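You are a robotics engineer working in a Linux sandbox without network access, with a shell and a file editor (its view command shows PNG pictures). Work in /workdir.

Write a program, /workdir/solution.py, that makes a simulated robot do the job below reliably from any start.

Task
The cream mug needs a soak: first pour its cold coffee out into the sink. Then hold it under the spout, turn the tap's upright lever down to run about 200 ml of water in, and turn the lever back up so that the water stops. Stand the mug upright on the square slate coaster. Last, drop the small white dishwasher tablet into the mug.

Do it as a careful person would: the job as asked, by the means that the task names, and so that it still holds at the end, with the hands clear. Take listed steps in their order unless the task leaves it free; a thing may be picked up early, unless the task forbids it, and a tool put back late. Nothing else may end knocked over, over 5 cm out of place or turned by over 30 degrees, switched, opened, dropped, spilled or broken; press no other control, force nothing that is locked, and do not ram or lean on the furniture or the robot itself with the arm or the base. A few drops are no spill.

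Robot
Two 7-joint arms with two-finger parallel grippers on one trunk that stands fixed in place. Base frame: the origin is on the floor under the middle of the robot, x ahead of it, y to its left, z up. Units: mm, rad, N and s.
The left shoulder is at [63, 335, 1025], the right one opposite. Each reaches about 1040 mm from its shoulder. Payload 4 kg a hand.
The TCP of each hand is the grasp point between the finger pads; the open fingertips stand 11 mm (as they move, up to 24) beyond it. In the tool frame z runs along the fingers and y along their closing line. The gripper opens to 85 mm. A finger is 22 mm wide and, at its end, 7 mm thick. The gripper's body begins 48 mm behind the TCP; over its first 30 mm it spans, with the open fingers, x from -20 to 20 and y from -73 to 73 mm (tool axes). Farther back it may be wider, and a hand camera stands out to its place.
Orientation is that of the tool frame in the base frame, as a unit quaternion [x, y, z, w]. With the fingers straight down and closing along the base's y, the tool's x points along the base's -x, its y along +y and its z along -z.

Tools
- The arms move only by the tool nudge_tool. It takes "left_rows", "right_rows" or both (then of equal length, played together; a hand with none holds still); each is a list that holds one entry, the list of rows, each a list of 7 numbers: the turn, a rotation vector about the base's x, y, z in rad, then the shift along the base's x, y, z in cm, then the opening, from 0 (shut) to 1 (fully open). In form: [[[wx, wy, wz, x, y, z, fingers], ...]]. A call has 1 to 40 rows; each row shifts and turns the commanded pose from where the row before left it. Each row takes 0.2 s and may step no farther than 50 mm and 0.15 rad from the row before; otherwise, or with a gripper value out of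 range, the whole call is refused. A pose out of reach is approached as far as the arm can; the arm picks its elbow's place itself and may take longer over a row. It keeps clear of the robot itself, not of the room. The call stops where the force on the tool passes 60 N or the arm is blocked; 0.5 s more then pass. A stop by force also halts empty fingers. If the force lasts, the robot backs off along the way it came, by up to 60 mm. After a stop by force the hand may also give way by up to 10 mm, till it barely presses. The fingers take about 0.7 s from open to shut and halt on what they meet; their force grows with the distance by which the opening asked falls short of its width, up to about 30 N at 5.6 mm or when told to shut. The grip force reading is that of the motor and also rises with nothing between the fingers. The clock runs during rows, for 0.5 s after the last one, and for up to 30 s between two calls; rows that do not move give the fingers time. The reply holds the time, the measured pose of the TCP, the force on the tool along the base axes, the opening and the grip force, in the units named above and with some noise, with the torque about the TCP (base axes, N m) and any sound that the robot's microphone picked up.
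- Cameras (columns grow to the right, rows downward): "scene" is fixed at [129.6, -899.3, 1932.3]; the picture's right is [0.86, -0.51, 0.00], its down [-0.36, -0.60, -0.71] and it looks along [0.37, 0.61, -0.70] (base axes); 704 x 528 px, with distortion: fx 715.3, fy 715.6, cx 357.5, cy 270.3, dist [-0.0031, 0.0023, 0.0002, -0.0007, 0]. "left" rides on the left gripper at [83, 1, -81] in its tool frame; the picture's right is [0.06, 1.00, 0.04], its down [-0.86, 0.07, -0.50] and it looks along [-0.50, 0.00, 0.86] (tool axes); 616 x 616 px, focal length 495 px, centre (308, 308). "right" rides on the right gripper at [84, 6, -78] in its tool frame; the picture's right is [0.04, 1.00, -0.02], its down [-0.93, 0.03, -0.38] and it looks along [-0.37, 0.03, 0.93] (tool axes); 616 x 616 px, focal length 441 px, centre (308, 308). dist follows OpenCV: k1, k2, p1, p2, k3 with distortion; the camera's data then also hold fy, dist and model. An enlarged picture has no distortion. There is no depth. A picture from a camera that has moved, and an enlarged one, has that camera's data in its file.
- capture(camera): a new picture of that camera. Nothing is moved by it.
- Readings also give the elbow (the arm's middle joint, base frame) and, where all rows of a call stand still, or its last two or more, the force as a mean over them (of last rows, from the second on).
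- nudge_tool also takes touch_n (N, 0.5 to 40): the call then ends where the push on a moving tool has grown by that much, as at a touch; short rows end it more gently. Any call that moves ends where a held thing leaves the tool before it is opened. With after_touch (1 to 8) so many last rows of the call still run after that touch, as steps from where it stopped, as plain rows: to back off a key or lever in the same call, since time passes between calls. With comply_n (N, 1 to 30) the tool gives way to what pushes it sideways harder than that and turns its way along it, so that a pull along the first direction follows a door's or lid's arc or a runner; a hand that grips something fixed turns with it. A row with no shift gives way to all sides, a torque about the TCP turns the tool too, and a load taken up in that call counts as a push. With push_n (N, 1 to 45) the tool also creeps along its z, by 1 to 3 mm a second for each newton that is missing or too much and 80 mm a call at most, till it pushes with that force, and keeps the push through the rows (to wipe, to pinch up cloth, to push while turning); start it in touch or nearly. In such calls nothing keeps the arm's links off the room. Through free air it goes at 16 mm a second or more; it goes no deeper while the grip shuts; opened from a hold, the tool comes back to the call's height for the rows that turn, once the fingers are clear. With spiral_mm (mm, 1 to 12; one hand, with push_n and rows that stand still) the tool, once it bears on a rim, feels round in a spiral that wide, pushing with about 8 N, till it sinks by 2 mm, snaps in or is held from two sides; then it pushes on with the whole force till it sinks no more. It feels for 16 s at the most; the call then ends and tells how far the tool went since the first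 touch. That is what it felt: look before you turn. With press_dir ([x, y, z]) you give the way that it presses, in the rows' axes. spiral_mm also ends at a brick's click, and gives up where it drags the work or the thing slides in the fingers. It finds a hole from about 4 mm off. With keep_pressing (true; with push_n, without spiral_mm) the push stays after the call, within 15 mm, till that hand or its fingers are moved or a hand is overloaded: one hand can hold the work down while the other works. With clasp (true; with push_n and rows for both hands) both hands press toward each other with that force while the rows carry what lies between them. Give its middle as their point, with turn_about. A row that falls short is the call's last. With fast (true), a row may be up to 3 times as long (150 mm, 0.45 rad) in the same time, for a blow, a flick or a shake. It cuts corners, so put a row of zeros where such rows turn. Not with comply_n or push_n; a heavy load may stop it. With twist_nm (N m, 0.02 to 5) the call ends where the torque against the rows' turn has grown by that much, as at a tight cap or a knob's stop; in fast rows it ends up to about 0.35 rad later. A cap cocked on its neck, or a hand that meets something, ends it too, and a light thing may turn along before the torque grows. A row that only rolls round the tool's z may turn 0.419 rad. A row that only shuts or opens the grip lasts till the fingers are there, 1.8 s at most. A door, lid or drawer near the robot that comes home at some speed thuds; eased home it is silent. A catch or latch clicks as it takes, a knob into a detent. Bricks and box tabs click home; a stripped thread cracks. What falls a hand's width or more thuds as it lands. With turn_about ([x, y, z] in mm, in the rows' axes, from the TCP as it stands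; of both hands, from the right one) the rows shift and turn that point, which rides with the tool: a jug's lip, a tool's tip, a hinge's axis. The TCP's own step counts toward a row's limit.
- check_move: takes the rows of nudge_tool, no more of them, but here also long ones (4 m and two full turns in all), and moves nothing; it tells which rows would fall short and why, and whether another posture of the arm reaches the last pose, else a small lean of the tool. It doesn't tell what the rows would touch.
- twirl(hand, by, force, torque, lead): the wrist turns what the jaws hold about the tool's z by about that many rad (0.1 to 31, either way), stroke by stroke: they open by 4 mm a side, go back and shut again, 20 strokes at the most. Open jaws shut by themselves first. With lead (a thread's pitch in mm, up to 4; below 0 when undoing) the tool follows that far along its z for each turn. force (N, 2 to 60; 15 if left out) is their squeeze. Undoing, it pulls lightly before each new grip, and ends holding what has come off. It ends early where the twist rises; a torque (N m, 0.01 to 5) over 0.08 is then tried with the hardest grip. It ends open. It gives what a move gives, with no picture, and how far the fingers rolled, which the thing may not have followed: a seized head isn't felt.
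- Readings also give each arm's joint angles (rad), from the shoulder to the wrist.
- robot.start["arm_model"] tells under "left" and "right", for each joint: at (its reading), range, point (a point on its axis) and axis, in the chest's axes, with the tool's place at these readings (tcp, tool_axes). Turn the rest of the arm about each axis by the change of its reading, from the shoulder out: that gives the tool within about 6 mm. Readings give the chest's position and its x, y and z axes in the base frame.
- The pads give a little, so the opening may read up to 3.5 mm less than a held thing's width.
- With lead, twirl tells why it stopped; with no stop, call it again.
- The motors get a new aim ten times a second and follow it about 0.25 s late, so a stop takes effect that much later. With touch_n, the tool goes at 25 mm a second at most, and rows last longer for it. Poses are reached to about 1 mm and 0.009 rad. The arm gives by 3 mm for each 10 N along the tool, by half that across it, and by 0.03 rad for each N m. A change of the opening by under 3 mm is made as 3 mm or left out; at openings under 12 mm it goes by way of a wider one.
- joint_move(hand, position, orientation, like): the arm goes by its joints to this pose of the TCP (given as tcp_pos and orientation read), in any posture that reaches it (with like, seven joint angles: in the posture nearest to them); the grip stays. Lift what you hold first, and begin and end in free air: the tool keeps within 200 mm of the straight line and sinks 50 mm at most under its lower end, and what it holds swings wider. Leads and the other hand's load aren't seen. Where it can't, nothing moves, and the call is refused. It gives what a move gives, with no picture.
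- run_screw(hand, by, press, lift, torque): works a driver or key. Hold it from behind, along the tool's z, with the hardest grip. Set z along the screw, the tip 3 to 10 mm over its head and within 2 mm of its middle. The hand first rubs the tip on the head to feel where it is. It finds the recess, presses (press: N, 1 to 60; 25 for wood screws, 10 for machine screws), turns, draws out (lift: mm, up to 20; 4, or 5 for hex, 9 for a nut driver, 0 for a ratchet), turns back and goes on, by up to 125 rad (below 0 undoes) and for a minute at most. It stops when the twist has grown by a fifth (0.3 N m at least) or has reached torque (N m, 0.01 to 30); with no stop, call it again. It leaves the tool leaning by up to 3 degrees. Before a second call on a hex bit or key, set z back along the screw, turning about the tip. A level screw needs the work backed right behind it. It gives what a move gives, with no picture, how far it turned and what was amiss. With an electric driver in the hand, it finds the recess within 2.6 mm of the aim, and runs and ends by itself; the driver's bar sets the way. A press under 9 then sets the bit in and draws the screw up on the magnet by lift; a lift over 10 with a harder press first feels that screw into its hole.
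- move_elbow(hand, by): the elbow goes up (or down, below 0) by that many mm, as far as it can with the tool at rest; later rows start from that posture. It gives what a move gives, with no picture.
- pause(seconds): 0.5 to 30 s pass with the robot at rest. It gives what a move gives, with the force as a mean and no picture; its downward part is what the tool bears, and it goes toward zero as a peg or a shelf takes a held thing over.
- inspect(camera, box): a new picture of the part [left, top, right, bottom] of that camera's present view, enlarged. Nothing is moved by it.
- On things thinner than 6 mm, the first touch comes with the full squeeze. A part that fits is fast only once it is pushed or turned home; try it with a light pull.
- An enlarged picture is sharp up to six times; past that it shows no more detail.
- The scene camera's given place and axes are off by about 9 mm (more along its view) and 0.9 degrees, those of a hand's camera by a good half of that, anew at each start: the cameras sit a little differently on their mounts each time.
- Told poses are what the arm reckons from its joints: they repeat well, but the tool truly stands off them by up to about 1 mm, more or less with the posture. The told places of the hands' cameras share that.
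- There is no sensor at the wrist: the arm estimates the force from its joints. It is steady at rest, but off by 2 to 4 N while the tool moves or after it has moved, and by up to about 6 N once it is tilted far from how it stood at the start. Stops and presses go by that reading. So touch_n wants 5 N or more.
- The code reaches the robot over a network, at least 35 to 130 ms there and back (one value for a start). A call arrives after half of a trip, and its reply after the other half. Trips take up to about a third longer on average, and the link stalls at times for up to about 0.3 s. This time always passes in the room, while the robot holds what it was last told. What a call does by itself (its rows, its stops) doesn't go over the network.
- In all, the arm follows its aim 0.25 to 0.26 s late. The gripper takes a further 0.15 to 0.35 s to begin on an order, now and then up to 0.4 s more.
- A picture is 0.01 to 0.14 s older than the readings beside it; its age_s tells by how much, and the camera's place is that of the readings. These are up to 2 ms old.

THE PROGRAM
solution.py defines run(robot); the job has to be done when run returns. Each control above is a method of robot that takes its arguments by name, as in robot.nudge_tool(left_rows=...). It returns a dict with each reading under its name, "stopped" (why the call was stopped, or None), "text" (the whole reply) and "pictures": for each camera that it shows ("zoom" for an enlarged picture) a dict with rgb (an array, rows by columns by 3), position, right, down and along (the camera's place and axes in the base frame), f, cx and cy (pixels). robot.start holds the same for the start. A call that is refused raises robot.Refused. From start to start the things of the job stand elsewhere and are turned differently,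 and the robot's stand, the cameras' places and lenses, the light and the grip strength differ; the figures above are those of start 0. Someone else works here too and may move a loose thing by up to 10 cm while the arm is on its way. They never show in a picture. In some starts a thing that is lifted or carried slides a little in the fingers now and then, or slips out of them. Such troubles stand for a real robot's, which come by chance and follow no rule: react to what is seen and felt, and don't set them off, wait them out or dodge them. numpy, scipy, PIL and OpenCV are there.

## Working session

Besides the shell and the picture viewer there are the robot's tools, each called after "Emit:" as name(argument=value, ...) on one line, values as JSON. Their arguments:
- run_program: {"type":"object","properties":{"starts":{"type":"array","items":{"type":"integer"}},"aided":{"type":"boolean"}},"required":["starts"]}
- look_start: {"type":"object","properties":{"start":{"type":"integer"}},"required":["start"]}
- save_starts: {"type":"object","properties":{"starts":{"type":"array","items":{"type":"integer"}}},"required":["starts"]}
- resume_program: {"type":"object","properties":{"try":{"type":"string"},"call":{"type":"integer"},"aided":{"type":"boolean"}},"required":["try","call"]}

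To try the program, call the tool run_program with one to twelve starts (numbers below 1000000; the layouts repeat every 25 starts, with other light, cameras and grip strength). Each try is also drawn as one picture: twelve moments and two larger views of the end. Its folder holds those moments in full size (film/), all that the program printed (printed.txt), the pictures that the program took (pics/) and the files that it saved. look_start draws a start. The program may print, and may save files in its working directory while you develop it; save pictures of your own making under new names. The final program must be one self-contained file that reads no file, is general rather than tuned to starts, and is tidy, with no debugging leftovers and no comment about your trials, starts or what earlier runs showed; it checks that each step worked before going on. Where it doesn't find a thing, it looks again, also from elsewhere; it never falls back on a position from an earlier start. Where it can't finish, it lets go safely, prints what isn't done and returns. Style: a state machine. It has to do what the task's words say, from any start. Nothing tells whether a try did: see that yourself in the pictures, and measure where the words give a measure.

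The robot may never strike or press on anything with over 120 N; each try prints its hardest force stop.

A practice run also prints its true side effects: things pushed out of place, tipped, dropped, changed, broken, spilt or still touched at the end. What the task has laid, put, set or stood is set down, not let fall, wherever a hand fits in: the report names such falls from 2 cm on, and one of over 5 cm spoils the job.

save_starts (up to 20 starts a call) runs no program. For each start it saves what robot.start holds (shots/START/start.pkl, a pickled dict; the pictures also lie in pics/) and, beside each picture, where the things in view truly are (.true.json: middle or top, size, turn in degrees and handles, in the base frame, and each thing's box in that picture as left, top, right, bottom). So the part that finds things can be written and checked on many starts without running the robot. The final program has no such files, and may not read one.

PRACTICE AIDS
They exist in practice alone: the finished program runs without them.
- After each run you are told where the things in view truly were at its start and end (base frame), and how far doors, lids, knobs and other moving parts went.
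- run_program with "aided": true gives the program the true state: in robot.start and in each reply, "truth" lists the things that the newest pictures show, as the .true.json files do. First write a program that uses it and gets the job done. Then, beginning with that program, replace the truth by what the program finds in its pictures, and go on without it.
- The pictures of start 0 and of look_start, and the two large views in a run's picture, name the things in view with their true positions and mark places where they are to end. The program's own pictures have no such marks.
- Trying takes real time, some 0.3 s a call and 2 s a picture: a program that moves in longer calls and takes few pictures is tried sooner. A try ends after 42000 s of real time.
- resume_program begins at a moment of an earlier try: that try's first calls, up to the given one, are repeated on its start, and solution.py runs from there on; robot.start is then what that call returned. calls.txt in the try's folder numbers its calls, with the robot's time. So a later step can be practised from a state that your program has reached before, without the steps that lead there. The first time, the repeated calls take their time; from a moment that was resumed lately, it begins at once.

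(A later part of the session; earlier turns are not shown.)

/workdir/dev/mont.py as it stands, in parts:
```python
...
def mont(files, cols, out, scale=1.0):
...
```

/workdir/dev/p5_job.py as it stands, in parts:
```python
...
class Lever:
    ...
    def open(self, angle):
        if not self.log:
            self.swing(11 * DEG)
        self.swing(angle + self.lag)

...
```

```bash
cd /workdir; sed -n 1,380p dev/p5_job.py
```

```text
# ------------------------------------------------------------------------------------- the tap

WATER_ML, WATER_LEAST, WATER_MOST = 200.0, 182.0, 232.0


class Lever:
    """The tap's lever in a hand's grip. Logs its angle over time, since the flow goes with the angle."""
    ROW_S, DELAY_S, STEP = 0.2, 0.25, 5 * DEG

    def __init__(self, arm, kitchen):
        self.arm, self.kitchen = arm, kitchen
        self.idle_force = arm.reading("wrist_force")
        self.grip = self.aimed = arm.pose
        self.aim, self.lag, self.drag = 0.0, 0.0, 0.0
        self.log = []

    def seize(self, angle):
        """Shuts the fingers on the rod, which leans by this angle, and gives way to any side load."""
        width = self.arm.set_opening(0)
        across = self.arm.axes[:, 1]
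        load = (self.arm.reading("wrist_force") - self.idle_force) @ across
        if abs(load) > 6:
            self.arm.send([np.append(np.zeros(3), 0.015 * load * across)] + [np.zeros(6)])
        self.aimed = self.arm.pose
        self.grip = self.aimed - (lever_pose(self.kitchen, self.aimed, angle, 0.0) - self.aimed)
        self.grip[5], self.aim = 0.0, angle
        return 6 < width < 19

    @property
    def angle(self):
        spoke = np.subtract(Kitchen.LEVER_GRIP, Kitchen.LEVER_PIVOT) * self.kitchen.scale
        spoke = spoke + (self.arm.tcp - self.grip[:3]) @ self.kitchen.axes
        return np.arctan2(-spoke[0], spoke[2])

    @property
    def force(self):
        return abs((self.arm.reading("wrist_force") - self.idle_force) @ self.kitchen.axes[:, 0])

    def swing(self, aim):
        """Carries the aim round the pivot; the arm gives under the load, so the lever lags behind."""
        before = self.angle
        aims = np.linspace(self.aim, aim, int(np.ceil(abs(aim - self.aim) / self.STEP + 1e-6)) + 1)

        def angles():
            return np.maximum(np.clip(before, aims - self.lag, aims + self.lag), 0)

        poses = np.array([lever_pose(self.kitchen, self.grip, *pair) for pair in zip(aims, angles())])[1:]
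        stopped = self.arm.follow([poses], aim=self.aimed)
        if stopped:
            self.aim, self.aimed = self.angle, self.arm.pose
            raise Setback(f"the lever hand stopped: {stopped}")
        self.aim, self.aimed = aim, poses[-1]
        if aim > before + 2 * DEG:
            self.lag, self.drag = np.clip(aim - self.angle, 0, 10 * DEG), self.force
        times = self.arm.link.clock - 0.5 + self.DELAY_S - self.ROW_S * np.arange(len(aims))[::-1]
        self.log += list(zip(times, angles()))

    def swept(self, until):
        """The lever's angle summed over time, in rad s."""
        times, angles = np.array(self.log + [(max(until, self.log[-1][0]), self.log[-1][1])]).T
        return np.sum(np.diff(times) * (angles[1:] + angles[:-1]) / 2)

    def closing_sweep(self):
        """What a closing that begins now will add to that sum."""
        speed = self.STEP / self.ROW_S
        return self.angle * (0.1 + self.DELAY_S + (self.aim - self.angle + self.lag + self.angle / 2) / speed)

    def open(self, angle):
        if not self.log:
            self.swing(11 * DEG)
        self.swing(angle + self.lag)

    def shut(self):
        """Pushes the lever up against its stop, then takes the load off."""
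        self.swing(-self.lag - 2 * DEG)
        for _ in range(6):
            if self.angle < -3.5 * DEG or (self.angle < DEG and self.force > self.drag + 12) or self.force > 46:
                break
            self.swing(self.aim - 2 * DEG)
        self.swing(self.angle)


# ------------------------------------------------------------------------------------- the job

@dataclass
class Hold:
    """The mug in a hand: the plan's grip, and where the mug was last seen in the tool frame."""
    arm: Arm
    grip: int
    turn: int
    planned_pitch: float
    rim: np.ndarray
    axis: np.ndarray
    bias: float = 0.0       # of the seen tilt, known from when the mug still stood

    @property
    def pitch(self):
        """The hand's pitch that has the mug upright."""
        return np.arctan2(-self.axis[2], self.axis[0]) - self.bias

    def corrected(self, pose):
        """The pose that has the mug where the planned pose would have had it."""
        rim = pose[:3] + rim_offset(pose[3], self.planned_pitch)
        pose = make_pose(rim, pose[3], self.pitch)
        return moved(pose, -tool_axes(pose) @ self.rim)

    @property
    def is_poor(self):
        rim = tool_axes(make_pose(np.zeros(3), 0.0, self.pitch)) @ self.rim
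        return rim[2] < 12 or rim[0] > 15 or abs(self.pitch - self.planned_pitch) > 14 * DEG


class State(Enum):
    SURVEY = auto()
    PICK_MUG = auto()
    CARRY_MUG = auto()
    POUR = auto()
    FILL = auto()
    FILL_STANDING = auto()
    SET_DOWN = auto()
    CHECK_MUG = auto()
    PICK_TABLET = auto()
    DROP_TABLET = auto()
    RECOVER = auto()
    DONE = auto()


class Job:
    """Each state is a method of that name, which does its step, checks it and returns the next state."""
    MOST_STEPS, MOST_SETBACKS = 90, 12

    def __init__(self, robot):
        self.link = Link(robot)
        self.arms = {hand: Arm(self.link, hand) for hand in HANDS}
        self.eyes = Eyes(self.link, self.arms)
        self.kitchen = self.mug = self.coaster = self.tablet = None
        self.clutter = []
        self.surveyed, self.setbacks = False, 0
        self.parked = set()
        self.plan = self.hold = self.lever = None
        self.tablet_hold = None             # the arm, and the tablet's middle in its tool frame
        self.contents, self.water = Contents.COFFEE, 0.0
        self.flow = 90.0                    # ml/s for each rad of the lever, until it is measured
        self.tap_hand = None                # the hand that opened the tap, until it is seen shut
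        self.on_coaster = self.tablet_dropped = self.tablet_in = False

    def run(self):
        state = State.SURVEY
        try:
            for _ in range(self.MOST_STEPS):
                if state is State.DONE or self.setbacks > self.MOST_SETBACKS:
                    break
                print(f"{self.link.clock:6.1f} s  {state.name}")
                try:
                    state = getattr(self, state.name.lower())()
                except Setback as setback:
                    print(f"          {setback}")
                    state, self.setbacks = State.RECOVER, self.setbacks + 1
        finally:
            self.finish()

    # Moving about

    def other(self, arm):
        return self.arms[HANDS[1 - HANDS.index(arm.name)]]

    def obstacles(self, arm=None, without=()):
        loose = [self.mug if self.hold is None else None,
                 None if self.tablet_hold or self.tablet_dropped else self.tablet]
        posts = [post for thing in loose if thing and not any(thing is x for x in without) for post in thing.posts()]
        return Obstacles(self.kitchen, self.clutter + posts, arm and self.other(arm).present_balls())

    def park_pose(self, arm):
        bearing = arm.side * np.clip(arm.side * self.kitchen.yaw + 50 * DEG, 25 * DEG, 90 * DEG)
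        place = arm.shoulder + 400 * heading(bearing)
        return make_pose((place[0], place[1], self.kitchen.top + 330), bearing, 60 * DEG)

    def park(self, arm):
        if arm.name in self.parked:
            return
        pose, bearing = self.park_pose(arm), arm.bearing(arm.tcp)
        # Failing that pose, any other will do that is high and near the shoulder: there the joints may swing freely.
        goals = [pose] + [make_pose(np.append((arm.shoulder + radius * heading(bearing))[:2], pose[2]), arm.pose[3], pitch)
                          for radius in (430, 520, 600) for pitch in (arm.pose[4], 50 * DEG, 25 * DEG)]
        paths = (arm.route(goal, self.obstacles(arm), thorough=thorough) for goal in goals for thorough in (False, True))
        path = next((path for path in paths if path is not None), None)
        if path is None:
            arm.raise_elbow(10)
            raise Setback(f"no clear way back for the {arm.name} arm")
        arm.run(path)
        arm.unwind(pose)
        self.parked.add(arm.name)

    def freshen(self, arm):
        """Gets the arm out of a wound-up posture."""
        if not (self.hold and self.hold.arm is arm):
            return self.park(arm)
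        for bearing, lean in itertools.product((arm.bearing(arm.tcp), self.park_pose(arm)[3]), (0.25, -0.3)):
            pose = arm.straight_wrist_pose(bearing, self.hold.pitch, lean)
            if self.obstacles(arm).gap(arm.planned_balls(pose, load=arm.load)) > 50:
                path = arm.route(pose, self.obstacles(arm), pace=Arm.SMOOTH, thorough=True)
                if path is not None:
                    arm.run(path)
                    arm.raise_elbow(4)
                    return arm.unwind(pose, most_tilt=16 * DEG)

    def travel(self, options, aim, alone=True):
        """Takes the first of the options (arm, goal, poses to follow it, tag) with a clear way; returns its tag."""
        options = list(options)
        for fresh in (False, True):
            prepared = set()
            for rank, (arm, goal, then, tag) in enumerate(options if fresh else options[:4]):
                if arm.name not in prepared:
                    prepared.add(arm.name)
                    if alone:
                        self.park(self.other(arm))
                    if fresh:
                        self.freshen(arm)
                    arm.raise_elbow(10 if fresh else 70)
                pace = Arm.SMOOTH if arm.grip == 0 else Arm.BRISK
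                reserve = 0.2 if fresh else 0.5
                path = arm.route(goal, self.obstacles(arm), then, pace, False, reserve)
                if path is None and rank % 5 == 0:
                    path = arm.route(goal, self.obstacles(arm), then, pace, True, reserve)
                if path is not None:
                    self.parked.discard(arm.name)
                    arm.run(path)
                    if not then or arm.rehearse(np.vstack(arm.straight(then, Arm.BRISK))) is not None:
                        return tag
        raise Setback(f"found no clear way {aim}")

    def look_at(self, target, distance, pitch, azimuth=None, hands=HANDS):
        """A picture of the target by the camera of whichever free hand gets the better view."""
        options = [(cost + 0.3 * (hand in self.parked), self.arms[hand], pose) for hand in hands
                   for cost, pose in views(self.arms[hand], self.eyes.mounts[hand], target, distance, pitch,
                                           self.obstacles(), azimuth)]
        options.sort(key=lambda option: option[0])
        arm = self.travel(((arm, pose, (), arm) for _, arm, pose in options), "to a viewpoint")
        return self.eyes.snap(arm.name)

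    def scan(self, stations):
        """Pictures of the worktop beside the sink; a station is (u, v, distance, pitch, azimuth from u)."""
        return [self.look_at(self.kitchen.point((u, v, 0)), distance, pitch * DEG, self.kitchen.yaw + turn * DEG)
                for u, v, distance, pitch, turn in stations]

    def search(self, find, name):
        """Looks for a thing all over the worktop, from other places each time, until it is found."""
        for stations in (((-60, -360, 470, 45, -30), (-80, -540, 470, 45, 10)),
                         ((60, -380, 400, 35, 25), (-170, -360, 400, 55, 0), (-120, -620, 400, 45, -40))):
            thing = find(self.scan(stations) + [self.eyes.snap("scene")])
            if thing:
                return thing
        raise Setback(f"the {name} is not to be seen")

    def hover_pose(self, arm, near):
        """Where to stop for a look on the way to the pose near a thing."""
        inward = -heading(arm.bearing(near))
        poses = np.array([moved(near, 50 * np.cos(near[4]) * UP, back=80), moved(near, 70 * UP + 60 * inward),
                          moved(near, 70 * UP), moved(near, 30 * UP + 40 * inward), near])
        return poses[np.argmin(np.minimum(arm.strain(poses, self.obstacles()), [9, 9, 9, 9, 5]) + np.arange(5) / 4)]

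    def withdraw(self, arm):
        """Draws the open hand back from between things."""
        near = moved(arm.pose, back=STAND_OFF)
        for pose in (near, moved(near, -40 * heading(arm.bearing(near))), moved(arm.pose, 40 * UP)):
            if arm.rehearse(arm.straight([pose], Arm.SMOOTH)[0]) is not None:
                return arm.go(pose, pace=(18.0, 0.1))

    # States

    def survey(self):
        self.kitchen = self.spot_sink()
        for arm in self.arms.values():
            arm.unwind(self.park_pose(arm))
            self.parked.add(arm.name)
        pictures = []
        for turn in (0, 25):
            for hand in HANDS:
                azimuth = self.kitchen.yaw - self.arms[hand].side * (20 + turn) * DEG
                pictures.append(self.look_at(self.kitchen.point((10, 0, 0)), 560, 30 * DEG, azimuth, [hand]))
                self.eyes.calibrate(hand, pictures[-1])
            kitchen = self.eyes.measure_kitchen(pictures, self.kitchen)
            if kitchen:
                break
        else:
            raise Setback("the hand cameras don't confirm the sink")
        self.kitchen = kitchen
        self.clutter = likely_clutter(kitchen)
        pictures = self.scan(((-10, -360, 480, 40, 15), (-80, -560, 480, 45, -30))) + [self.eyes.snap("scene")]
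        self.clutter = find_clutter(pictures, kitchen)
        self.mug = self.locate(find_mug, "mug", pictures)
        self.coaster = self.locate(find_coaster, "coaster", pictures)
        self.tablet = find_tablet(pictures, kitchen, mug=self.mug)
        self.surveyed = True
        return State.PICK_MUG

    def locate(self, find, name, pictures=(), near=None):
        """Finds a thing near its last place, else anywhere in these pictures, else by a new search."""
        def attempt(shots, hint=None):
            return find(shots, self.kitchen, hint, self.mug) if shots else None

        return (near and attempt(pictures, near)) or attempt(pictures) or self.search(attempt, name)

    def pick_mug(self):
        self.mug = self.mug or self.locate(find_mug, "mug")
        self.plan = MugPlan(self.arms, self.mug, self.coaster, self.obstacles(without=[self.mug]))

        def options():
            for grip, turn, azimuth in self.plan.picks(self.contents):
                hand, pitch = self.plan.grips[grip]
                pose = mug_grip(self.mug, self.mug.foot, azimuth, pitch)
                near = moved(pose, back=STAND_OFF)
                yield (self.arms[hand], self.hover_pose(self.arms[hand], near), (near, pose, moved(pose, LIFT * UP)),
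                       (self.arms[hand], grip, turn, azimuth, pitch))

        arm, grip, turn, azimuth, pitch = self.travel(options(), "to the mug")
        planned, hover = self.mug, arm.pose
        for close in (False, True):
            self.mug = find_mug([self.eyes.snap(arm.name)], self.kitchen, self.mug)
            if not self.mug or norm((self.mug.foot - planned.foot)[:2]) > 14 \
                    or abs(wrap(self.mug.handle - planned.handle)) > 12 * DEG:
                print("          the mug is not as it was seen before")
                if close:
                    arm.go(hover)
                return State.PICK_MUG
            pose = mug_grip(self.mug, self.mug.foot, azimuth, pitch)
            arm.go(moved(pose, back=52 if close else STAND_OFF))
        if arm.feel(pose, 10):
            raise Setback("the hand met something on its way round the mug")
        width = arm.set_opening(0)
        if abs(width - 2 * self.mug.radius) > 5:
            arm.set_opening(FULL_OPENING)
            raise Setback(f"the fingers shut to {width:.0f} mm, which is not the mug's width")
        self.hold = Hold(arm, grip, turn, pitch, (self.mug.rim - arm.tcp) @ arm.axes, UP @ arm.axes)
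        arm.load = mug_load(self.mug, self.contents, pitch, self.mug.handle - azimuth)
        upright = self.hold.pitch
        self.watch_hold()
        self.hold.bias = np.clip(self.hold.pitch - upright, -3 * DEG, 3 * DEG)
        lifted = moved(pose, LIFT * UP)
        if arm.overload(lifted, arm.load.mass) > 0:
            arm.brace(self.kitchen.top + 110)
        arm.go(lifted, arm.drawn_in(lifted, arm.load.mass), pace=Arm.SLOW)
        return State.CARRY_MUG

    def has_mug(self):
        return self.hold.arm.grip == 0 and self.hold.arm.opening > 2 * self.mug.radius - 12

    def watch_hold(self):
        """Sees how the mug sits in the fingers now; returns the picture and the mug's rim and axis in it."""
        if not self.has_mug():
            raise Setback("the mug has left the fingers")
        arm, hold = self.hold.arm, self.hold
        picture = self.eyes.snap(arm.name)
        rim, axis = arm.tcp + arm.axes @ hold.rim, arm.axes @ hold.axis
        rim, axis = find_held_rim(picture, self.mug, rim, axis, arm.axes[:, 1]) or (rim, axis)
        hold.rim, hold.axis = (rim - arm.tcp) @ arm.axes, axis @ arm.axes
        return picture, rim, axis

    def carry_mug(self):
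        self.watch_hold()
        if self.hold.is_poor or not self.plan.can_act(self.contents, self.hold.grip, self.hold.turn):
            return State.SET_DOWN
        return State.POUR if self.contents is Contents.COFFEE else State.FILL

    def pour(self):
        hold, arm = self.hold, self.hold.arm
        ways = pours(arm, self.mug, hold.pitch, MugPlan.TURNS[hold.turn], self.obstacles())
        pose, tipped = self.travel(((arm, way[1], (way[2], way[1]), way[1:]) for way in ways), "over the bowl")
        arm.go(tipped, pace=(10.0, 0.075))
        self.link.call("pause", seconds=2.5)
        arm.go(pose, pace=Arm.BRISK)
        picture, rim, axis = self.watch_hold()
        if holds_coffee(picture, self.mug, rim, axis):
            raise Setback("there is still coffee in the mug")
        self.contents, self.water = Contents.NOTHING, 0.0
        return State.CARRY_MUG

    def take_lever(self, arm, grips, alone):
        """Goes to the lever, sees just where it is, and grips it."""
        def options():
```

```bash
cd /workdir; sed -n 380,740p dev/p5_job.py
```

```text
        def options():
            for grip in grips:
                pulled = lever_pose(self.kitchen, grip, LEVER_ANGLE, LEVER_ANGLE)
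                near = moved(grip, back=STAND_OFF)
                pushed = lever_pose(self.kitchen, grip, LEVER_PUSH, 0.0)
                yield arm, self.hover_pose(arm, near), (near, grip, pulled, pushed), grip

        if abs(arm.opening - LEVER_OPENING) > 5:
            arm.set_opening(LEVER_OPENING)
        grip = self.travel(options(), "to the lever", alone)
        pictures = [self.eyes.snap(arm.name)]
        arm.go(moved(grip, back=STAND_OFF))
        seen = find_lever(pictures + [self.eyes.snap(arm.name)], self.kitchen)
        if not seen:
            raise Setback("the lever is not to be seen")
        shift, angle = seen
        grip = moved(lever_pose(self.kitchen, grip, angle, angle), shift)
        arm.go(moved(grip, back=36))
        if arm.feel(grip, 10):
            raise Setback("the hand met something on its way round the lever")
        self.lever = Lever(arm, replace(self.kitchen, origin=self.kitchen.origin + shift))
        if not self.lever.seize(angle):
            self.lever = None
            arm.set_opening(LEVER_OPENING)
            raise Setback("the fingers missed the lever")

    def leave_lever(self):
        """Lets the lever go and sees that it stands upright."""
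        lever, self.lever = self.lever, None
        lever.arm.set_opening(LEVER_OPENING)
        lever.arm.go(moved(lever.grip, back=STAND_OFF), pace=(18.0, 0.1))
        seen = find_lever([self.eyes.snap(lever.arm.name)], lever.kitchen, known=True)
        if not seen or seen[1] > 0:
            raise Setback("the lever is not seen upright")
        self.tap_hand = None

    def run_water(self, amount, gauge=None):
        """Opens the tap and shuts it when this much has run; `gauge` tells how much is in the mug meanwhile."""
        lever = self.lever
        before = lever.swept(self.link.clock) if lever.log else 0.0
        self.tap_hand = lever.arm
        lever.open(np.clip(amount / (5 * self.flow), 6 * DEG, 16 * DEG))
        flows = []
        for _ in range(40):
            seen = gauge(self.water + self.flow * (lever.swept(self.link.clock) - before)) if gauge else None
            swept = lever.swept(self.link.clock - 0.3) - before
            if seen and seen > self.water + 50:
                flows.append((seen - self.water) / swept)
                self.flow = np.clip(np.median(flows[-3:]), 30, 300)
            lever.arm.send(np.zeros((1, 6)))
            left = amount / self.flow - (lever.swept(self.link.clock) - before) - lever.closing_sweep()
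            wait = left / max(lever.angle, 2 * DEG)
            if wait < 1.5:
                break
        time.sleep(float(np.clip(wait, 0, 1.5)))
        lever.shut()
        return lever.swept(self.link.clock) - before

    def judge_water(self):
        print(f"          the mug holds {self.water:.0f} ml")
        if self.water > WATER_MOST:
            self.contents = Contents.COFFEE     # too much: it is poured out again
        elif self.water >= WATER_LEAST:
            self.contents = Contents.WATER

    def fill(self):
        hold, holder = self.hold, self.hold.arm
        holder.load = replace(holder.load, mass=Contents.WATER.value)

        def gauge(guess):
            picture, rim, axis = self.watch_hold()
            return water_volume(picture, self.mug, rim, axis, guess)

        setups = self.plan.setups[hold.grip]
        holds = list({tuple(pose): pose for _, pose, _ in setups}.values())
        pose = self.travel(((holder, hold.corrected(pose), (), pose) for pose in holds), "under the spout")
        self.take_lever(self.other(holder), [grip for _, p, grip in setups if np.array_equal(p, pose)], False)
        while self.contents is Contents.NOTHING:
            self.watch_hold()
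            if norm(hold.corrected(pose)[:3] - holder.tcp) > 5 or abs(hold.pitch - holder.pose[4]) > 4 * DEG:
                holder.follow(holder.straight([hold.corrected(pose)], Arm.SLOW))
            before, swept = self.water, self.run_water(WATER_ML - self.water, gauge)
            self.water = gauge(before + self.flow * swept) or before + self.flow * swept
            self.judge_water()
            if self.water < before + 5:
                raise Setback("no water came into the mug")
        self.leave_lever()
        if (gauge(self.water) or 0) > self.water + 10:
            self.tap_hand = self.other(holder)
            raise Setback("the water still runs")
        return State.CARRY_MUG

    def look_into_mug(self):
        picture = self.look_at(self.mug.rim, 330, 35 * DEG)
        self.mug = find_mug([picture], self.kitchen, self.mug) or self.mug
        return picture

    def fill_standing(self):
        levers = [(cost, self.arms[hand], grip) for hand in HANDS for grip, cost in zip(*self.plan.levers[hand])]
        if not levers:
            raise Setback("neither hand reaches the lever")
        arm = min(levers, key=lambda lever: lever[0])[1]
        print("          the hands can't reach spout and lever at once, so the mug stands under the spout")
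        self.take_lever(arm, self.plan.levers[arm.name][0][:12], True)
        amount = min(WATER_ML - self.water, 140)
        swept, before = self.run_water(amount), self.water
        self.water += amount
        self.leave_lever()
        arm.set_opening(FULL_OPENING)
        self.water = water_volume(self.look_into_mug(), self.mug, self.mug.rim, UP, self.water)
        if amount > 60:
            self.flow = np.clip((self.water - before) / swept, 30, 300)
        self.judge_water()
        return State.FILL_STANDING if self.contents is Contents.NOTHING else State.PICK_MUG

    def stand_mug(self, puts):
        """Stands the held mug on the first of these (spot, azimuth) that it gets to; returns that spot."""
        hold, arm = self.hold, self.hold.arm

        def options():
            for spot, azimuth in puts:
                pose = mug_grip(self.mug, self.plan.spots[spot], azimuth, hold.planned_pitch)
                down = hold.corrected(pose)
                above = moved(down, LIFT * UP)
                yield arm, arm.drawn_in(above, arm.load.mass), (above, down, moved(down, back=STAND_OFF)), (spot, pose)

        spot, pose = self.travel(options(), "to stand the mug down")
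        self.watch_hold()
        down = hold.corrected(pose)
        if arm.overload(down, arm.load.mass) > 0:
            arm.brace(self.kitchen.top + 110)
        arm.go(moved(down, 24 * UP), pace=Arm.SLOW)
        doubt = 14 if spot == MugPlan.BOWL else 5
        arm.go(moved(down, (doubt + 3) * UP), pace=Arm.SLOW)
        arm.follow(arm.straight([moved(down, -doubt * UP)], (1.6, 0.03)), touch_n=7)
        rim = arm.tcp + arm.axes @ hold.rim
        self.mug = replace(self.mug, foot=np.append(rim[:2], self.plan.spots[spot][2]),
                           handle=pose[3] + MugPlan.TURNS[hold.turn])
        self.let_mug_go()
        self.withdraw(arm)
        return spot

    def let_mug_go(self):
        arm, self.hold = self.hold.arm, None
        arm.load = NO_LOAD
        arm.set_opening(FULL_OPENING)

    def set_down(self):
        hold, arm = self.hold, self.hold.arm
        if self.contents is Contents.WATER:
            self.park(self.other(arm))
            coaster = find_coaster([self.eyes.snap("scene")], self.kitchen, self.coaster)
            if coaster and norm(coaster.top - self.coaster.top) > 15:
                self.coaster = coaster
            self.plan = MugPlan(self.arms, self.mug, self.coaster, self.obstacles())
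        puts = self.plan.puts(self.contents, hold.grip, hold.turn, leeway=1 + self.setbacks)
        spot = self.stand_mug(puts or self.plan.refuges(hold.grip, hold.turn))
        if spot == MugPlan.COASTER:
            return State.CHECK_MUG
        self.mug = find_mug([self.eyes.snap(arm.name)], self.kitchen, self.mug)
        return State.FILL_STANDING if spot == MugPlan.BOWL and self.mug else State.PICK_MUG

    def check_mug(self):
        """Sees that the mug stands on the coaster and, once the tablet is dropped, that it lies inside."""
        picture = self.look_at((self.mug.foot + self.mug.rim) / 2, 270, 50 * DEG)
        self.mug = self.locate(find_mug, "mug", [picture], self.mug)
        self.coaster = self.locate(find_coaster, "coaster", [picture], self.coaster)
        self.on_coaster = norm((self.mug.foot - self.coaster.top)[:2]) < 12
        if self.tablet_dropped and not self.tablet_in:
            self.tablet_in = holds_tablet(picture, self.mug)
            if not self.tablet_in:
                self.tablet = self.locate(find_tablet, "tablet")
                self.tablet_dropped = False
        if not self.on_coaster:
            return State.PICK_MUG
        return State.DONE if self.tablet_in else State.PICK_TABLET

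    def tablet_drops(self, arm, middle):
        """(cost, pose) that have the held tablet in the mug's mouth, best first."""
        turn, pitch, height = combinations(np.arange(-60, 61, 20) * DEG, np.arange(5, 86, 10) * DEG, (-8, 4, 14, 26))
        poses = make_pose(self.mug.rim + height[:, None] * UP, arm.bearing(self.mug.rim) + turn, pitch)
        poses = moved(poses, -tool_axes(poses) @ middle)
        costs = np.max([arm.strain(p, self.obstacles(), 45.0) for p in (poses, moved(poses, 35 * UP))], 0)
        costs = np.where(height > 26 - 36 * pitch, costs + height / 30, np.inf)
        return [(costs[i], poses[i]) for i, in best(costs, 10)]

    def tablet_picks(self, tablet, hands=HANDS):
        """(cost, arm, grip, width), best first; a hand that can't take it on to the mug comes last."""
        grips, widths = tablet_grips(tablet)
        obstacles, picks = self.obstacles(without=[self.tablet]), []
        obstacles.posts += [(top - 3 * UP, radius) for top, radius in self.coaster.posts()]
        for arm in (self.arms[hand] for hand in hands):
            onward = min((cost for cost, _ in self.tablet_drops(arm, np.array([0, 0, 18.0]))), default=10.0)
            costs = np.max([arm.strain(p, obstacles, 62.0) for p in (
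                grips, moved(grips, back=STAND_OFF), moved(grips, LIFT * UP))], 0)
            costs += onward + 0.5 * np.cos(grips[:, 4]) + widths / 60
            picks += [(costs[i], arm, grips[i], widths[i]) for i, in best(costs, 6)]
        return sorted(picks, key=lambda pick: pick[0])

    def pick_tablet(self):
        self.tablet = self.tablet or self.locate(find_tablet, "tablet")

        def options():
            for _, arm, grip, _ in self.tablet_picks(self.tablet):
                near = moved(grip, back=STAND_OFF)
                yield arm, self.hover_pose(arm, near), (near, grip, moved(grip, LIFT * UP)), (arm, grip)

        arm, grip = self.travel(options(), "to the tablet")
        planned, hover = self.tablet, arm.pose
        for close in (False, True):
            self.tablet = find_tablet([self.eyes.snap(arm.name)], self.kitchen, self.tablet, self.mug)
            if not self.tablet or norm((self.tablet.top - planned.top)[:2]) > 14:
                print("          the tablet is not where it was seen before")
                if close:
                    arm.go(hover)
                return State.PICK_TABLET
            grips, widths = tablet_grips(self.tablet)
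            same = np.argmin(np.abs(wrap(grips[:, 3:5] - grip[3:5])).sum(1))
            grip, width = grips[same], widths[same]
            if close:
                arm.set_opening(width + 24)
            arm.go(moved(grip, back=24 if close else STAND_OFF))
        if arm.feel(grip, 8):
            if norm(arm.tcp - grip[:3]) > 7:
                raise Setback("the hand met something on its way round the tablet")
            arm.go(moved(arm.pose, 3 * UP))
        held = arm.set_opening(0)
        if abs(held - width) > 6:
            raise Setback(f"the fingers shut to {held:.0f} mm, which is not the tablet's width")
        self.tablet_hold = arm, (self.tablet.top - UP * self.tablet.size[2] / 2 - arm.tcp) @ arm.axes
        arm.go(moved(grip, LIFT * UP), pace=Arm.SLOW)
        return State.DROP_TABLET

    def has_tablet(self):
        return self.tablet_hold[0].grip == 0 and self.tablet_hold[0].opening > 9

    def lay_tablet(self, spots):
        """Lays the held tablet on the first of these spots that the hand gets to."""
        arm, middle = self.tablet_hold
        poses = [make_pose(spot + UP * self.tablet.size[2] / 2, arm.bearing(spot), arm.pose[4]) for spot in spots]
        poses = [moved(pose, -tool_axes(pose) @ middle) for pose in poses]
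        azimuth = arm.pose[3]
        spot, pose = self.travel(((arm, moved(pose, LIFT * UP), (pose,), (spot, pose))
                                  for spot, pose in zip(spots, poses)), "to lay the tablet down")
        arm.feel(pose, 7)
        arm.set_opening(arm.opening + 20)
        self.tablet_hold = None
        self.tablet = replace(self.tablet, top=spot + UP * self.tablet.size[2], yaw=self.tablet.yaw + pose[3] - azimuth)
        self.withdraw(arm)
        arm.set_opening(FULL_OPENING)

    def drop_tablet(self):
        arm, middle = self.tablet_hold
        if not self.has_tablet():
            raise Setback("the tablet has left the fingers")
        drops = self.tablet_drops(arm, middle)
        if not drops:
            # Out of this hand's reach: hand it over by way of a spot that is near both shoulders.
            spots = MugPlan.free_spots(self.mug, self.coaster, self.obstacles())
            self.lay_tablet(sorted(spots, key=lambda spot: max(norm(spot - a.shoulder) for a in self.arms.values())))
            return State.PICK_TABLET
        arm.load = Load(np.array([[*middle, 22.0]]), 0.0)
        try:
            pose = self.travel(((arm, moved(pose, 35 * UP), (pose,), pose) for _, pose in drops), "over the mug")
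        finally:
            arm.load = NO_LOAD
        if not self.has_tablet():
            raise Setback("the tablet has left the fingers")
        mug = find_mug([self.eyes.snap(arm.name), self.eyes.snap("scene")], self.kitchen, self.mug)
        if mug and norm((mug.foot - self.mug.foot)[:2]) > 10:
            print("          the mug is not where it was seen before")
            self.mug = mug
            return State.DROP_TABLET
        if arm.feel(pose, 7) and self.has_tablet():
            raise Setback("the hand met something over the mug")
        arm.set_opening(arm.opening + 9)
        self.tablet_hold, self.tablet_dropped = None, True
        arm.go(moved(pose, 35 * UP), pace=Arm.SLOW)
        arm.set_opening(FULL_OPENING)
        return State.CHECK_MUG

    def secure_tap(self):
        """Shuts the tap if it may be running."""
        if self.tap_hand and not self.lever:
            obstacles = self.obstacles(self.tap_hand)
            self.take_lever(self.tap_hand, lever_grips(self.tap_hand, obstacles)[0][:12], self.hold is None)
        if self.lever:
            try:
                self.lever.shut()
            finally:
                self.leave_lever()

    def free_hands(self):
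        """Forgets what has left the fingers, and draws the empty hands back and opens them."""
        if self.hold and not self.has_mug():
            self.let_mug_go()
            self.mug = None
        if self.tablet_hold and not self.has_tablet():
            self.tablet_dropped = norm((self.tablet_hold[0].tcp - self.mug.rim)[:2]) < 70
            self.tablet_hold = self.tablet = None
        busy = [self.hold and self.hold.arm, self.tablet_hold and self.tablet_hold[0]]
        for arm in self.arms.values():
            if arm not in busy and arm.name not in self.parked:
                if arm.grip == 0:
                    arm.set_opening(arm.opening + 20)
                if arm.tcp[2] < self.kitchen.top + 160:
                    self.withdraw(arm)
                self.park(arm)
            if arm not in busy and arm.grip < 1:
                arm.set_opening(FULL_OPENING)

    def recover(self):
        if not self.surveyed:
            return State.SURVEY
        self.secure_tap()
        self.free_hands()
        if self.hold:
            arm = self.hold.arm
            if abs(arm.pose[5]) > 0.01:
                arm.go(moved(arm.pose, roll=-arm.pose[5]))
            return State.CARRY_MUG
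        if self.tablet_hold:
            return State.DROP_TABLET
        self.mug = self.mug or self.locate(find_mug, "mug")
        if self.contents is Contents.WATER and self.mug.foot[2] > self.kitchen.top - 50:
            return State.CHECK_MUG
        under_spout = norm((self.mug.foot - self.kitchen.point(Kitchen.OUTLET))[:2]) < 18
        return State.FILL_STANDING if under_spout and self.contents is Contents.NOTHING else State.PICK_MUG

    def put_all_down(self):
        if self.hold:
            self.stand_mug(self.plan.refuges(self.hold.grip, self.hold.turn))
        if self.tablet_hold:
            spots = MugPlan.free_spots(self.mug, self.coaster, self.obstacles())
            self.lay_tablet(sorted(spots, key=lambda spot: norm(spot - self.tablet_hold[0].tcp)))

    def finish(self):
        """Leaves the tap shut and the hands empty and clear, and says what isn't done."""
        if self.surveyed:
            for step in (self.secure_tap, self.free_hands, self.put_all_down, self.free_hands):
                try:
                    step()
                except Setback as setback:
                    print(f"          {setback}")
        undone = [step for step, done in (
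            ("pouring the mug out", self.contents is not Contents.COFFEE),
            ("running the water in", self.contents is Contents.WATER),
            ("shutting the tap", self.tap_hand is None),
            ("standing the mug on the coaster", self.on_coaster),
            ("dropping the tablet in", self.tablet_in),
            ("clearing the hands", len(self.parked) == len(HANDS))) if not done]
        print("Not done: " + "; ".join(undone) if undone else "The job is done.")


def run(robot):
    Job(robot).run()
```

```bash
cd /workdir; cat dev/pk.py dev/mont.py; grep -v swing runs/013_start13/printed.txt | cut -c1-220 | head -60; ls runs/013_start13 | head -50
```

```text
import sys,pickle,cv2,glob
from mont import mont
def load(f): return pickle.load(open(f,'rb'))
def rd(r): return glob.glob(f'/workdir/runs/{int(r):03d}_*')[0]
def get(r,n): return load(glob.glob(f'{rd(r)}/s{int(n):02d}_*.pkl')[0])
if __name__=='__main__':
    ims=[]; r=sys.argv[1]
    for n in sys.argv[4:]:
        if ':' in n: r,n=n.split(':')
        i=get(r,n)['pic']['rgb'][...,::-1].copy(); cv2.putText(i,f'{r}:{n}',(5,22),0,0.8,(255,255,0),2); ims.append(i)
    mont(ims,int(sys.argv[2]),'/workdir/dev/m.png',float(sys.argv[3]))
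import sys, cv2, numpy as np
def mont(files, cols, out, scale=1.0):
    ims=[cv2.imread(f) if isinstance(f,str) else f for f in files]
    h=max(i.shape[0] for i in ims); w=max(i.shape[1] for i in ims)
    rows=(len(ims)+cols-1)//cols
    M=np.zeros((rows*h,cols*w,3),np.uint8)
    for k,i in enumerate(ims):
        M[(k//cols)*h:(k//cols)*h+i.shape[0],(k%cols)*w:(k%cols)*w+i.shape[1]]=i
    if scale!=1: M=cv2.resize(M,None,fx=scale,fy=scale,interpolation=cv2.INTER_AREA)
    cv2.imwrite(out,M)
if __name__=='__main__':
    mont(sys.argv[4:],int(sys.argv[2]),sys.argv[1],float(sys.argv[3]))
   0.0 s  SURVEY
            to a viewpoint: left #0/10 at [-274.   86.  346.] az -25 pitch 30 err 1.1 q [-0.3 -0.2 -0.8  1.8 -0.2  0.5  0.1]
            to a viewpoint: right #0/10 at [-244.  -80.  366.] az 24 pitch 30 err 0.2 q [-0.4 -0.3 -0.6  1.8 -0.4  0.6  0.2]
            to a viewpoint: right #0/20 at [-179. -365.  332.] az 11 pitch 40 err 1.3 q [-0.4 -0.1  0.   1.6 -0.6  0.9  0.7]
            to a viewpoint: right #0/20 at [-168. -493.  357.] az -23 pitch 50 err 0.8 q [-0.4  0.1 -0.   1.3  0.1  1.1 -0.1]
  39.7 s  PICK_MUG
            to the mug: right #0/12 at [-278. -458.  156.] az 55 pitch 20 err 1.8 q [ 1.2 -1.2  1.6  1.8 -0.   1.   1.4]
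            held: rim [ 535. -404. 1013.] true [918.0, 1014.0] 0
  61.1 s  CARRY_MUG
            held: rim [ 535. -403. 1050.] true [955.0, 1051.0] 1
  61.1 s  POUR
          joint_move was refused: it found no way there; nothing moved
  74.1 s  RECOVER
  74.1 s  CARRY_MUG
            held: rim [ 745. -440. 1259.] true [1162.0, 1258.0] 0
  74.1 s  POUR
          joint_move was refused: it found no way there; nothing moved
  79.6 s  RECOVER
  79.6 s  CARRY_MUG
            held: rim [ 745. -440. 1261.] true [1163.0, 1259.0] 0
  79.6 s  POUR
            over the bowl: right #0/40 at [-49.   9.  65.] az 42 pitch 20 err 1.2 q [ 0.9  1.   1.2  1.9 -2.4  1.3  2. ]
            held: rim [ 713.  -65. 1020.] true [923.0, 1018.0] 0
 107.8 s  CARRY_MUG
            held: rim [ 713.  -65. 1020.] true [923.0, 1018.0] 0
 107.8 s  SET_DOWN
            to stand the mug down: right #0/25 at [ -6. 269.  96.] az 25 pitch 20 err 1.0 q [ 0.7  0.9 -0.1  1.2 -1.2 -0.4  1.1]
            held: rim [ 779.  189. 1051.] true [952.0, 1048.0] 0
            !! 125.9 nudge_tool stopped in row 10 (right hand): the force on the tool changed by as much as was asked; the commanded pose now lies on the row's line, as far along as the tool got
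 129.5 s  PICK_MUG
            to the mug: left #0/12 at [-126.  211.  186.] az 25 pitch 30 err 0.8 q [ 0.1  0.6 -0.9  1.6  1.6  1.3 -1.9]
            held: rim [ 778.  187. 1013.] true [918.0, 1014.0] 0
 162.8 s  CARRY_MUG
            held: rim [ 777.  186. 1053.] true [918.0, 1014.0] 0
 162.8 s  FILL
            !! 166.6 nudge_tool stopped in row 10 (left hand): the held thing left the tool; the commanded pose is now the measured one
          the left arm stopped: stopped in row 10 (left hand): the held thing left the tool; the commanded pose is now the measured one
 166.6 s  RECOVER
            !! 168.5 nudge_tool heard: thud
            to a viewpoint: left #0/20 at [-216. -245.  309.] az -46 pitch 40 err 1.6 q [-1.9 -0.7 -2.3  0.7 -0.7  1.   0.3]
            to a viewpoint: right #0/20 at [-181. -502.  347.] az -6 pitch 50 err 0.5 q [-0.7  0.1 -0.1  1.3 -0.3  1.1  0.5]
 189.0 s  PICK_MUG
            to the mug: right #0/4 at [  1. -43.  10.] az -35 pitch 45 err 1.6 q [ 0.7  1.   0.4  1.   0.5  1.  -1.5]
            !! 203.3 nudge_tool stopped in row 12 (right hand): the force on the tool changed by as much as was asked; the commanded pose now lies on the row's line, as far along as the tool got
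          the hand met something on its way round the mug
 203.3 s  RECOVER
 216.0 s  PICK_MUG
            to the mug: right #0/4 at [ -0. -44.   8.] az -35 pitch 45 err 1.8 q [ 0.3  1.  -0.6  1.   1.3  1.3 -1.8]
            !! 230.7 nudge_tool stopped in row 10 (right hand): the force on the tool changed by as much as was asked; the commanded pose now lies on the row's line, as far along as the tool got
          the hand met something on its way round the mug
 230.7 s  RECOVER
 240.0 s  PICK_MUG
            to the mug: right #1/4 at [  3. -12. -14.] az -45 pitch 30 err 2.1 q [ 0.6  1.3 -0.5  0.7  1.5  1.6 -1.9]
            !! 256.8 nudge_tool stopped in row 10 (right hand): the force on the tool changed by as much as was asked; the commanded pose now lies on the row's line, as far along as the tool got
          the hand met something on its way round the mug
 256.8 s  RECOVER
 266.8 s  PICK_MUG
            to the mug: right #1/4 at [  3. -14. -16.] az -45 pitch 30 err 1.4 q [ 0.6  1.3 -0.4  0.7  1.5  1.5 -1.9]
            !! 282.9 nudge_tool stopped in row 11 (right hand): the force on the tool changed by as much as was asked; the commanded pose now lies on the row's line, as far along as the tool got
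          the hand met something on its way round the mug
calls.txt
film
film.png
pics
printed.txt
s01_left_survey-look_at.pkl
s02_left_survey-calibrate.pkl
s03_right_survey-look_at.pkl
s04_right_survey-calibrate.pkl
s05_right_survey-scan-look_at.pkl
s06_right_survey-scan-look_at.pkl
s07_scene_survey.pkl
s08_right_pick_mug.pkl
s09_right_pick_mug.pkl
s10_right_pick_mug-watch_hold.pkl
s11_right_carry_mug-watch_hold.pkl
s12_right_carry_mug-watch_hold.pkl
s13_right_carry_mug-watch_hold.pkl
s14_right_pour-watch_hold.pkl
s15_right_carry_mug-watch_hold.pkl
s16_right_set_down-stand_mug-watch_hold.pkl
s17_right_set_down.pkl
s18_left_pick_mug.pkl
s19_left_pick_mug.pkl
s20_left_pick_mug-watch_hold.pkl
s21_left_carry_mug-watch_hold.pkl
s22_left_x.pkl
s23_right_x.pkl
s24_scene_recover-locate-search.pkl
s25_right_pick_mug.pkl
s26_right_pick_mug.pkl
s27_right_pick_mug.pkl
s28_right_pick_mug.pkl
s29_right_pick_mug.pkl
s30_right_pick_mug.pkl
s31_right_pick_mug.pkl
s32_right_pick_mug.pkl
s33_right_pick_mug.pkl
s34_right_pick_mug.pkl
s35_right_pick_mug.pkl
s36_right_pick_mug.pkl
s37_right_pick_mug.pkl
s38_right_pick_mug.pkl
s39_right_pick_mug.pkl
s40_right_pick_mug.pkl
s41_right_pick_mug.pkl
s42_right_pick_mug.pkl
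s43_right_pick_mug.pkl
s44_right_pick_mug.pkl
solution.py
```

```bash
cd /workdir; grep -v swing runs/013_start9/printed.txt | cut -c1-220 | head -70
```

```text
   0.0 s  SURVEY
            to a viewpoint: left #0/10 at [-121.   70.  330.] az -32 pitch 40 err 0.8 q [-1.  -0.3 -0.   1.7 -0.6  1.   0.9]
            to a viewpoint: right #0/10 at [-282.  -55.  340.] az 18 pitch 30 err 0.6 q [-1.6 -0.5 -2.4  1.1 -0.6  0.6  0.4]
            to a viewpoint: right #0/20 at [-209. -369.  316.] az 12 pitch 40 err 1.0 q [-2.4 -0.6 -2.5  0.7 -0.9  1.1  0.7]
            to a viewpoint: right #0/20 at [-261. -475.  315.] az -16 pitch 40 err 0.6 q [-2.2 -0.5 -2.2  1.  -0.7  0.9  0.3]
  42.9 s  PICK_MUG
            to the mug: left #0/12 at [-329. -366.  205.] az -63 pitch 45 err 1.5 q [-0.2  0.2 -0.9  1.7  0.7  0.6 -0.7]
            held: rim [ 666.   33. 1021.] true [924.0, 1021.0] 0
  72.6 s  CARRY_MUG
            held: rim [ 666.   33. 1058.] true [928.0, 1044.0] 9
  72.6 s  POUR
            over the bowl: left #0/40 at [-50. -40.  64.] az -68 pitch 45 err 1.1 q [-1.6  1.  -1.6  1.9  0.8  0.6  0.3]
            held: rim [ 548.  505. 1018.] true [888.0, 1003.0] 8
  94.5 s  CARRY_MUG
            held: rim [ 548.  505. 1018.] true [888.0, 1003.0] 8
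  94.5 s  SET_DOWN
            to stand the mug down: left #0/16 at [ 44.  -2. -65.] az 7 pitch 45 err 1.4 q [-0.7  0.8 -0.6  2.  -1.2 -0.8  0.9]
            held: rim [591. 603. 885.] true [756.0, 871.0] 8
            !! 111.2 nudge_tool stopped in row 6 (left hand): the force on the tool changed by as much as was asked; the commanded pose now lies on the row's line, as far along as the tool got
 114.3 s  FILL_STANDING
          the hands can't reach spout and lever at once, so the mug stands under the spout
            to the lever: left #0/12 at [ 116. -163.  188.] az 40 pitch 0 err 0.7 q [ 0.1  1.1 -0.3  0.8 -1.4 -1.7  1.2]
            lever 0.0 [232.8 -65.5 137.4]
            flow 90 swept 1.582
            lever 0.8 [231.6 -64.5 138. ]
            to a viewpoint: left #0/20 at [-75.  23. 181.] az -16 pitch 40 err 0.4 q [-1.3 -0.1 -0.7  2.1 -0.4  0.3  0.4]
            guess 140
          the mug holds 140 ml
 149.3 s  FILL_STANDING
          the hands can't reach spout and lever at once, so the mug stands under the spout
            to the lever: left #0/12 at [ 116. -163.  186.] az 40 pitch 0 err 1.5 q [ 0.   1.1 -0.5  0.8  1.9  1.8 -1.9]
            lever 0.8 [231.4 -65.5 137.4]
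            flow 89 swept 0.705
            lever 2.1 [230.9 -63.9 138. ]
          the lever is not seen upright
 185.3 s  RECOVER
            to the lever: left #0/12 at [ 116. -163.  187.] az 40 pitch 0 err 0.4 q [ 0.   1.1 -0.4  0.8  1.9  1.8 -1.9]
            lever 2.1 [229.3 -64.9 137.4]
            lever 1.2 [231.3 -64.5 137.9]
          the lever is not seen upright
 202.4 s  RECOVER
            to the lever: left #0/12 at [ 116. -163.  187.] az 40 pitch 0 err 0.5 q [ 0.   1.1 -0.4  0.8  1.9  1.8 -1.9]
            lever 1.2 [230.6 -64.8 137.4]
            lever 0.9 [231.9 -65.2 138. ]
 230.2 s  FILL_STANDING
          the hands can't reach spout and lever at once, so the mug stands under the spout
            to the lever: left #0/12 at [ 116. -163.  187.] az 40 pitch 0 err 0.5 q [-0.   1.1 -0.5  0.8  2.   1.8 -1.9]
            lever 0.9 [231.4 -65.5 137.4]
            flow 89 swept 0.391
            lever 2.5 [230.9 -63.9 138. ]
          the lever is not seen upright
 257.4 s  RECOVER
            to the lever: left #0/12 at [ 116. -163.  187.] az 40 pitch 0 err 0.5 q [-0.   1.1 -0.5  0.8  2.   1.8 -1.9]
            lever 2.5 [229.3 -64.9 137.4]
            lever 1.0 [231.4 -65.1 137.9]
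 285.6 s  FILL_STANDING
          the hands can't reach spout and lever at once, so the mug stands under the spout
            to the lever: left #0/12 at [ 116. -162.  188.] az 40 pitch 0 err 1.2 q [-2.7 -1.3 -2.   0.8  0.5  1.2 -1.7]
            lever 1.0 [231.4 -65.5 137.4]
            flow 89 swept 0.354
            lever 0.2 [233.7 -63.8 138. ]
            to a viewpoint: left #0/20 at [-74.  22. 181.] az -16 pitch 40 err 0.9 q [-2.3  0.2 -2.   2.1  1.   0.4 -0.9]
            guess 200
          the mug holds 200 ml
 323.1 s  PICK_MUG
            to the mug: left #0/12 at [-30.  16.  50.] az -13 pitch 60 err 0.8 q [-1.2  0.5 -1.1  1.9  1.   0.7 -0.9]
            held: rim [590. 601. 848.] true [751.0, 847.0] 0
 338.0 s  CARRY_MUG
            held: rim [591. 602. 887.] true [789.0, 886.0] 1
 338.0 s  SET_DOWN
```

```bash
cd /workdir; grep -v swing runs/013_start9/printed.txt | cut -c1-220 | sed -n 70,130p; cat > dev/pk.py <<'E'
import sys,pickle,cv2,glob
from mont import mont
def load(f): return pickle.load(open(f,'rb'))
def rd(r):
    r=str(r)
    if '.' in r:
        a,b=r.split('.'); return f'/workdir/runs/{int(a):03d}_start{b}'
    return glob.glob(f'/workdir/runs/{int(r):03d}_*')[0]
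def get(r,n): return load(glob.glob(f'{rd(r)}/s{int(n):02d}_*.pkl')[0])
if __name__=='__main__':
    ims=[]; r=sys.argv[1]
    for n in sys.argv[4:]:
        if ':' in n: r,n=n.split(':')
        i=get(r,n)['pic']['rgb'][...,::-1].copy(); cv2.putText(i,f'{r}:{n}',(5,22),0,0.8,(255,255,0),2); ims.append(i)
    mont(ims,int(sys.argv[2]),'/workdir/dev/m.png',float(sys.argv[3]))
E
cd dev; python3 - <<'E'
import glob,pickle
for f in sorted(glob.glob('/workdir/runs/013_start9/s*.pkl')):
    if 'start.pkl' in f: continue
    d=pickle.load(open(f,'rb')); t=d['truth']
    print(f.split('/')[-1], d['state']['time_s'], [(k,v.get('now')) for k,v in t.items() if 'tap' in k])
E
```

```text
 338.0 s  SET_DOWN
            to stand the mug down: left #0/25 at [-103. -422.  110.] az -53 pitch 60 err 1.4 q [-0.2  0.9 -1.1  1.   1.   1.1 -0.6]
            held: rim [ 775.  185. 1065.] true [967.0, 1064.0] 0
            !! 353.7 nudge_tool stopped in row 10 (left hand): the force on the tool changed by as much as was asked; the commanded pose now lies on the row's line, as far along as the tool got
 356.7 s  CHECK_MUG
            to a viewpoint: left #0/20 at [-137. -384.  204.] az -54 pitch 50 err 0.1 q [-0.4  0.7 -1.2  1.3  1.   1.  -0.6]
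 358.2 s  PICK_TABLET
            to the tablet: right #0/2 at [-283. -624.  166.] az -26 pitch 45 err 1.5 q [ 0.1  0.6 -0.4  1.2  0.4  0.6 -0.3]
 385.6 s  DROP_TABLET
            over the mug: right #0/10 at [-103. -423.  156.] az -7 pitch 45 err 0.8 q [ 0.5  1.  -0.4  0.5  0.5  0.9 -0.1]
 401.3 s  CHECK_MUG
            to a viewpoint: right #0/20 at [-179. -392.  200.] az -7 pitch 50 err 0.5 q [ 0.5  0.8 -0.4  0.7  0.4  1.  -0.2]
The job is done.
s01_left_survey-look_at.pkl 20.0 [('tap spout', 0.0)]
s02_left_survey-calibrate.pkl 22.3 [('tap spout', 0.0)]
s03_right_survey-look_at.pkl 33.1 [('tap spout', 0.0)]
s04_right_survey-calibrate.pkl 34.9 [('tap spout', 0.0)]
s05_right_survey-scan-look_at.pkl 40.7 [('tap spout', 0.0)]
s06_right_survey-scan-look_at.pkl 42.9 [('tap spout', 0.0)]
s07_scene_survey.pkl 42.9 [('tap spout', 0.0)]
s08_left_pick_mug.pkl 61.6 [('tap spout', 0.0)]
s09_left_pick_mug.pkl 63.8 [('tap spout', 0.0)]
s10_left_pick_mug-watch_hold.pkl 70.5 [('tap spout', 0.0)]
s11_left_carry_mug-watch_hold.pkl 72.6 [('tap spout', 0.0)]
s12_left_pour-watch_hold.pkl 94.5 [('tap spout', 0.0), ('tap lever', 0.0)]
s13_left_carry_mug-watch_hold.pkl 94.5 [('tap spout', 0.0), ('tap lever', 0.0)]
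s14_left_set_down-stand_mug-watch_hold.pkl 106.5 [('tap spout', 0.0), ('tap lever', 0.0)]
s15_left_set_down.pkl 114.3 [('tap spout', 0.0), ('tap lever', 0.0)]
s16_left_fill_standing-take_lever.pkl 118.7 [('tap spout', 0.0), ('tap lever', 0.0)]
s17_left_fill_standing-take_lever.pkl 120.7 [('tap spout', 0.0), ('tap lever', 0.0)]
s18_left_fill_standing-leave_lever.pkl 139.5 [('tap spout', -0.0), ('tap lever', 0.8)]
s19_left_fill_standing-look_into_mug-look_at.pkl 149.3 [('tap spout', -0.0), ('tap lever', 0.8)]
s20_left_fill_standing-take_lever.pkl 164.8 [('tap spout', -0.0), ('tap lever', 0.8)]
s21_left_fill_standing-take_lever.pkl 166.8 [('tap spout', -0.0), ('tap lever', 0.8)]
s22_left_fill_standing-leave_lever.pkl 185.3 [('tap spout', -0.0), ('tap lever', 2.1)]
s23_left_recover-secure_tap-take_lever.pkl 187.3 [('tap spout', -0.0), ('tap lever', 2.1)]
s24_left_recover-secure_tap-take_lever.pkl 189.4 [('tap spout', -0.0), ('tap lever', 2.1)]
s25_left_recover-secure_tap-leave_lever.pkl 202.4 [('tap spout', -0.0), ('tap lever', 1.2)]
s26_left_recover-secure_tap-take_lever.pkl 204.4 [('tap spout', -0.0), ('tap lever', 1.2)]
s27_left_recover-secure_tap-take_lever.pkl 206.4 [('tap spout', -0.0), ('tap lever', 1.2)]
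s28_left_recover-secure_tap-leave_lever.pkl 219.1 [('tap spout', -0.0), ('tap lever', 0.9)]
s29_left_fill_standing-take_lever.pkl 240.4 [('tap spout', -0.0), ('tap lever', 0.9)]
s30_left_fill_standing-take_lever.pkl 242.5 [('tap spout', -0.0), ('tap lever', 0.9)]
s31_left_fill_standing-leave_lever.pkl 257.4 [('tap spout', -0.0), ('tap lever', 2.5)]
s32_left_recover-secure_tap-take_lever.pkl 259.3 [('tap spout', -0.0), ('tap lever', 2.5)]
s33_left_recover-secure_tap-take_lever.pkl 261.4 [('tap spout', -0.0), ('tap lever', 2.5)]
s34_left_recover-secure_tap-leave_lever.pkl 274.4 [('tap spout', -0.0), ('tap lever', 1.0)]
s35_left_fill_standing-take_lever.pkl 295.2 [('tap spout', 42.3), ('tap lever', 1.0)]
s36_left_fill_standing-take_lever.pkl 297.3 [('tap spout', 42.3), ('tap lever', 1.0)]
s37_left_fill_standing-leave_lever.pkl 313.7 [('tap spout', 40.9), ('tap lever', 0.2)]
s38_left_fill_standing-look_into_mug-look_at.pkl 323.1 [('tap spout', 40.9), ('tap lever', 0.2)]
s39_left_pick_mug.pkl 326.5 [('tap spout', 40.9), ('tap lever', 0.2)]
s40_left_pick_mug.pkl 328.8 [('tap spout', 40.9), ('tap lever', 0.2)]
s41_left_pick_mug-watch_hold.pkl 335.9 [('tap spout', 40.9), ('tap lever', 0.2)]
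s42_left_carry_mug-watch_hold.pkl 338.0 [('tap spout', 40.9), ('tap lever', 0.2)]
s43_scene_set_down.pkl 338.0 [('tap spout', 40.9), ('tap lever', 0.2)]
s44_left_set_down-stand_mug-watch_hold.pkl 347.8 [('tap spout', 40.9), ('tap lever', 0.2)]
s45_left_check_mug-look_at.pkl 358.2 [('tap spout', 40.9), ('tap lever', 0.2)]
s46_right_pick_tablet.pkl 374.6 [('tap spout', 40.9), ('tap lever', 0.2)]
s47_right_pick_tablet.pkl 376.7 [('tap spout', 40.9), ('tap lever', 0.2)]
s48_right_drop_tablet.pkl 392.4 [('tap spout', 40.9), ('tap lever', 0.2)]
s49_scene_drop_tablet.pkl 392.4 [('tap spout', 40.9), ('tap lever', 0.2)]
s50_right_check_mug-look_at.pkl 403.1 [('tap spout', 40.9), ('tap lever', 0.2)]
```

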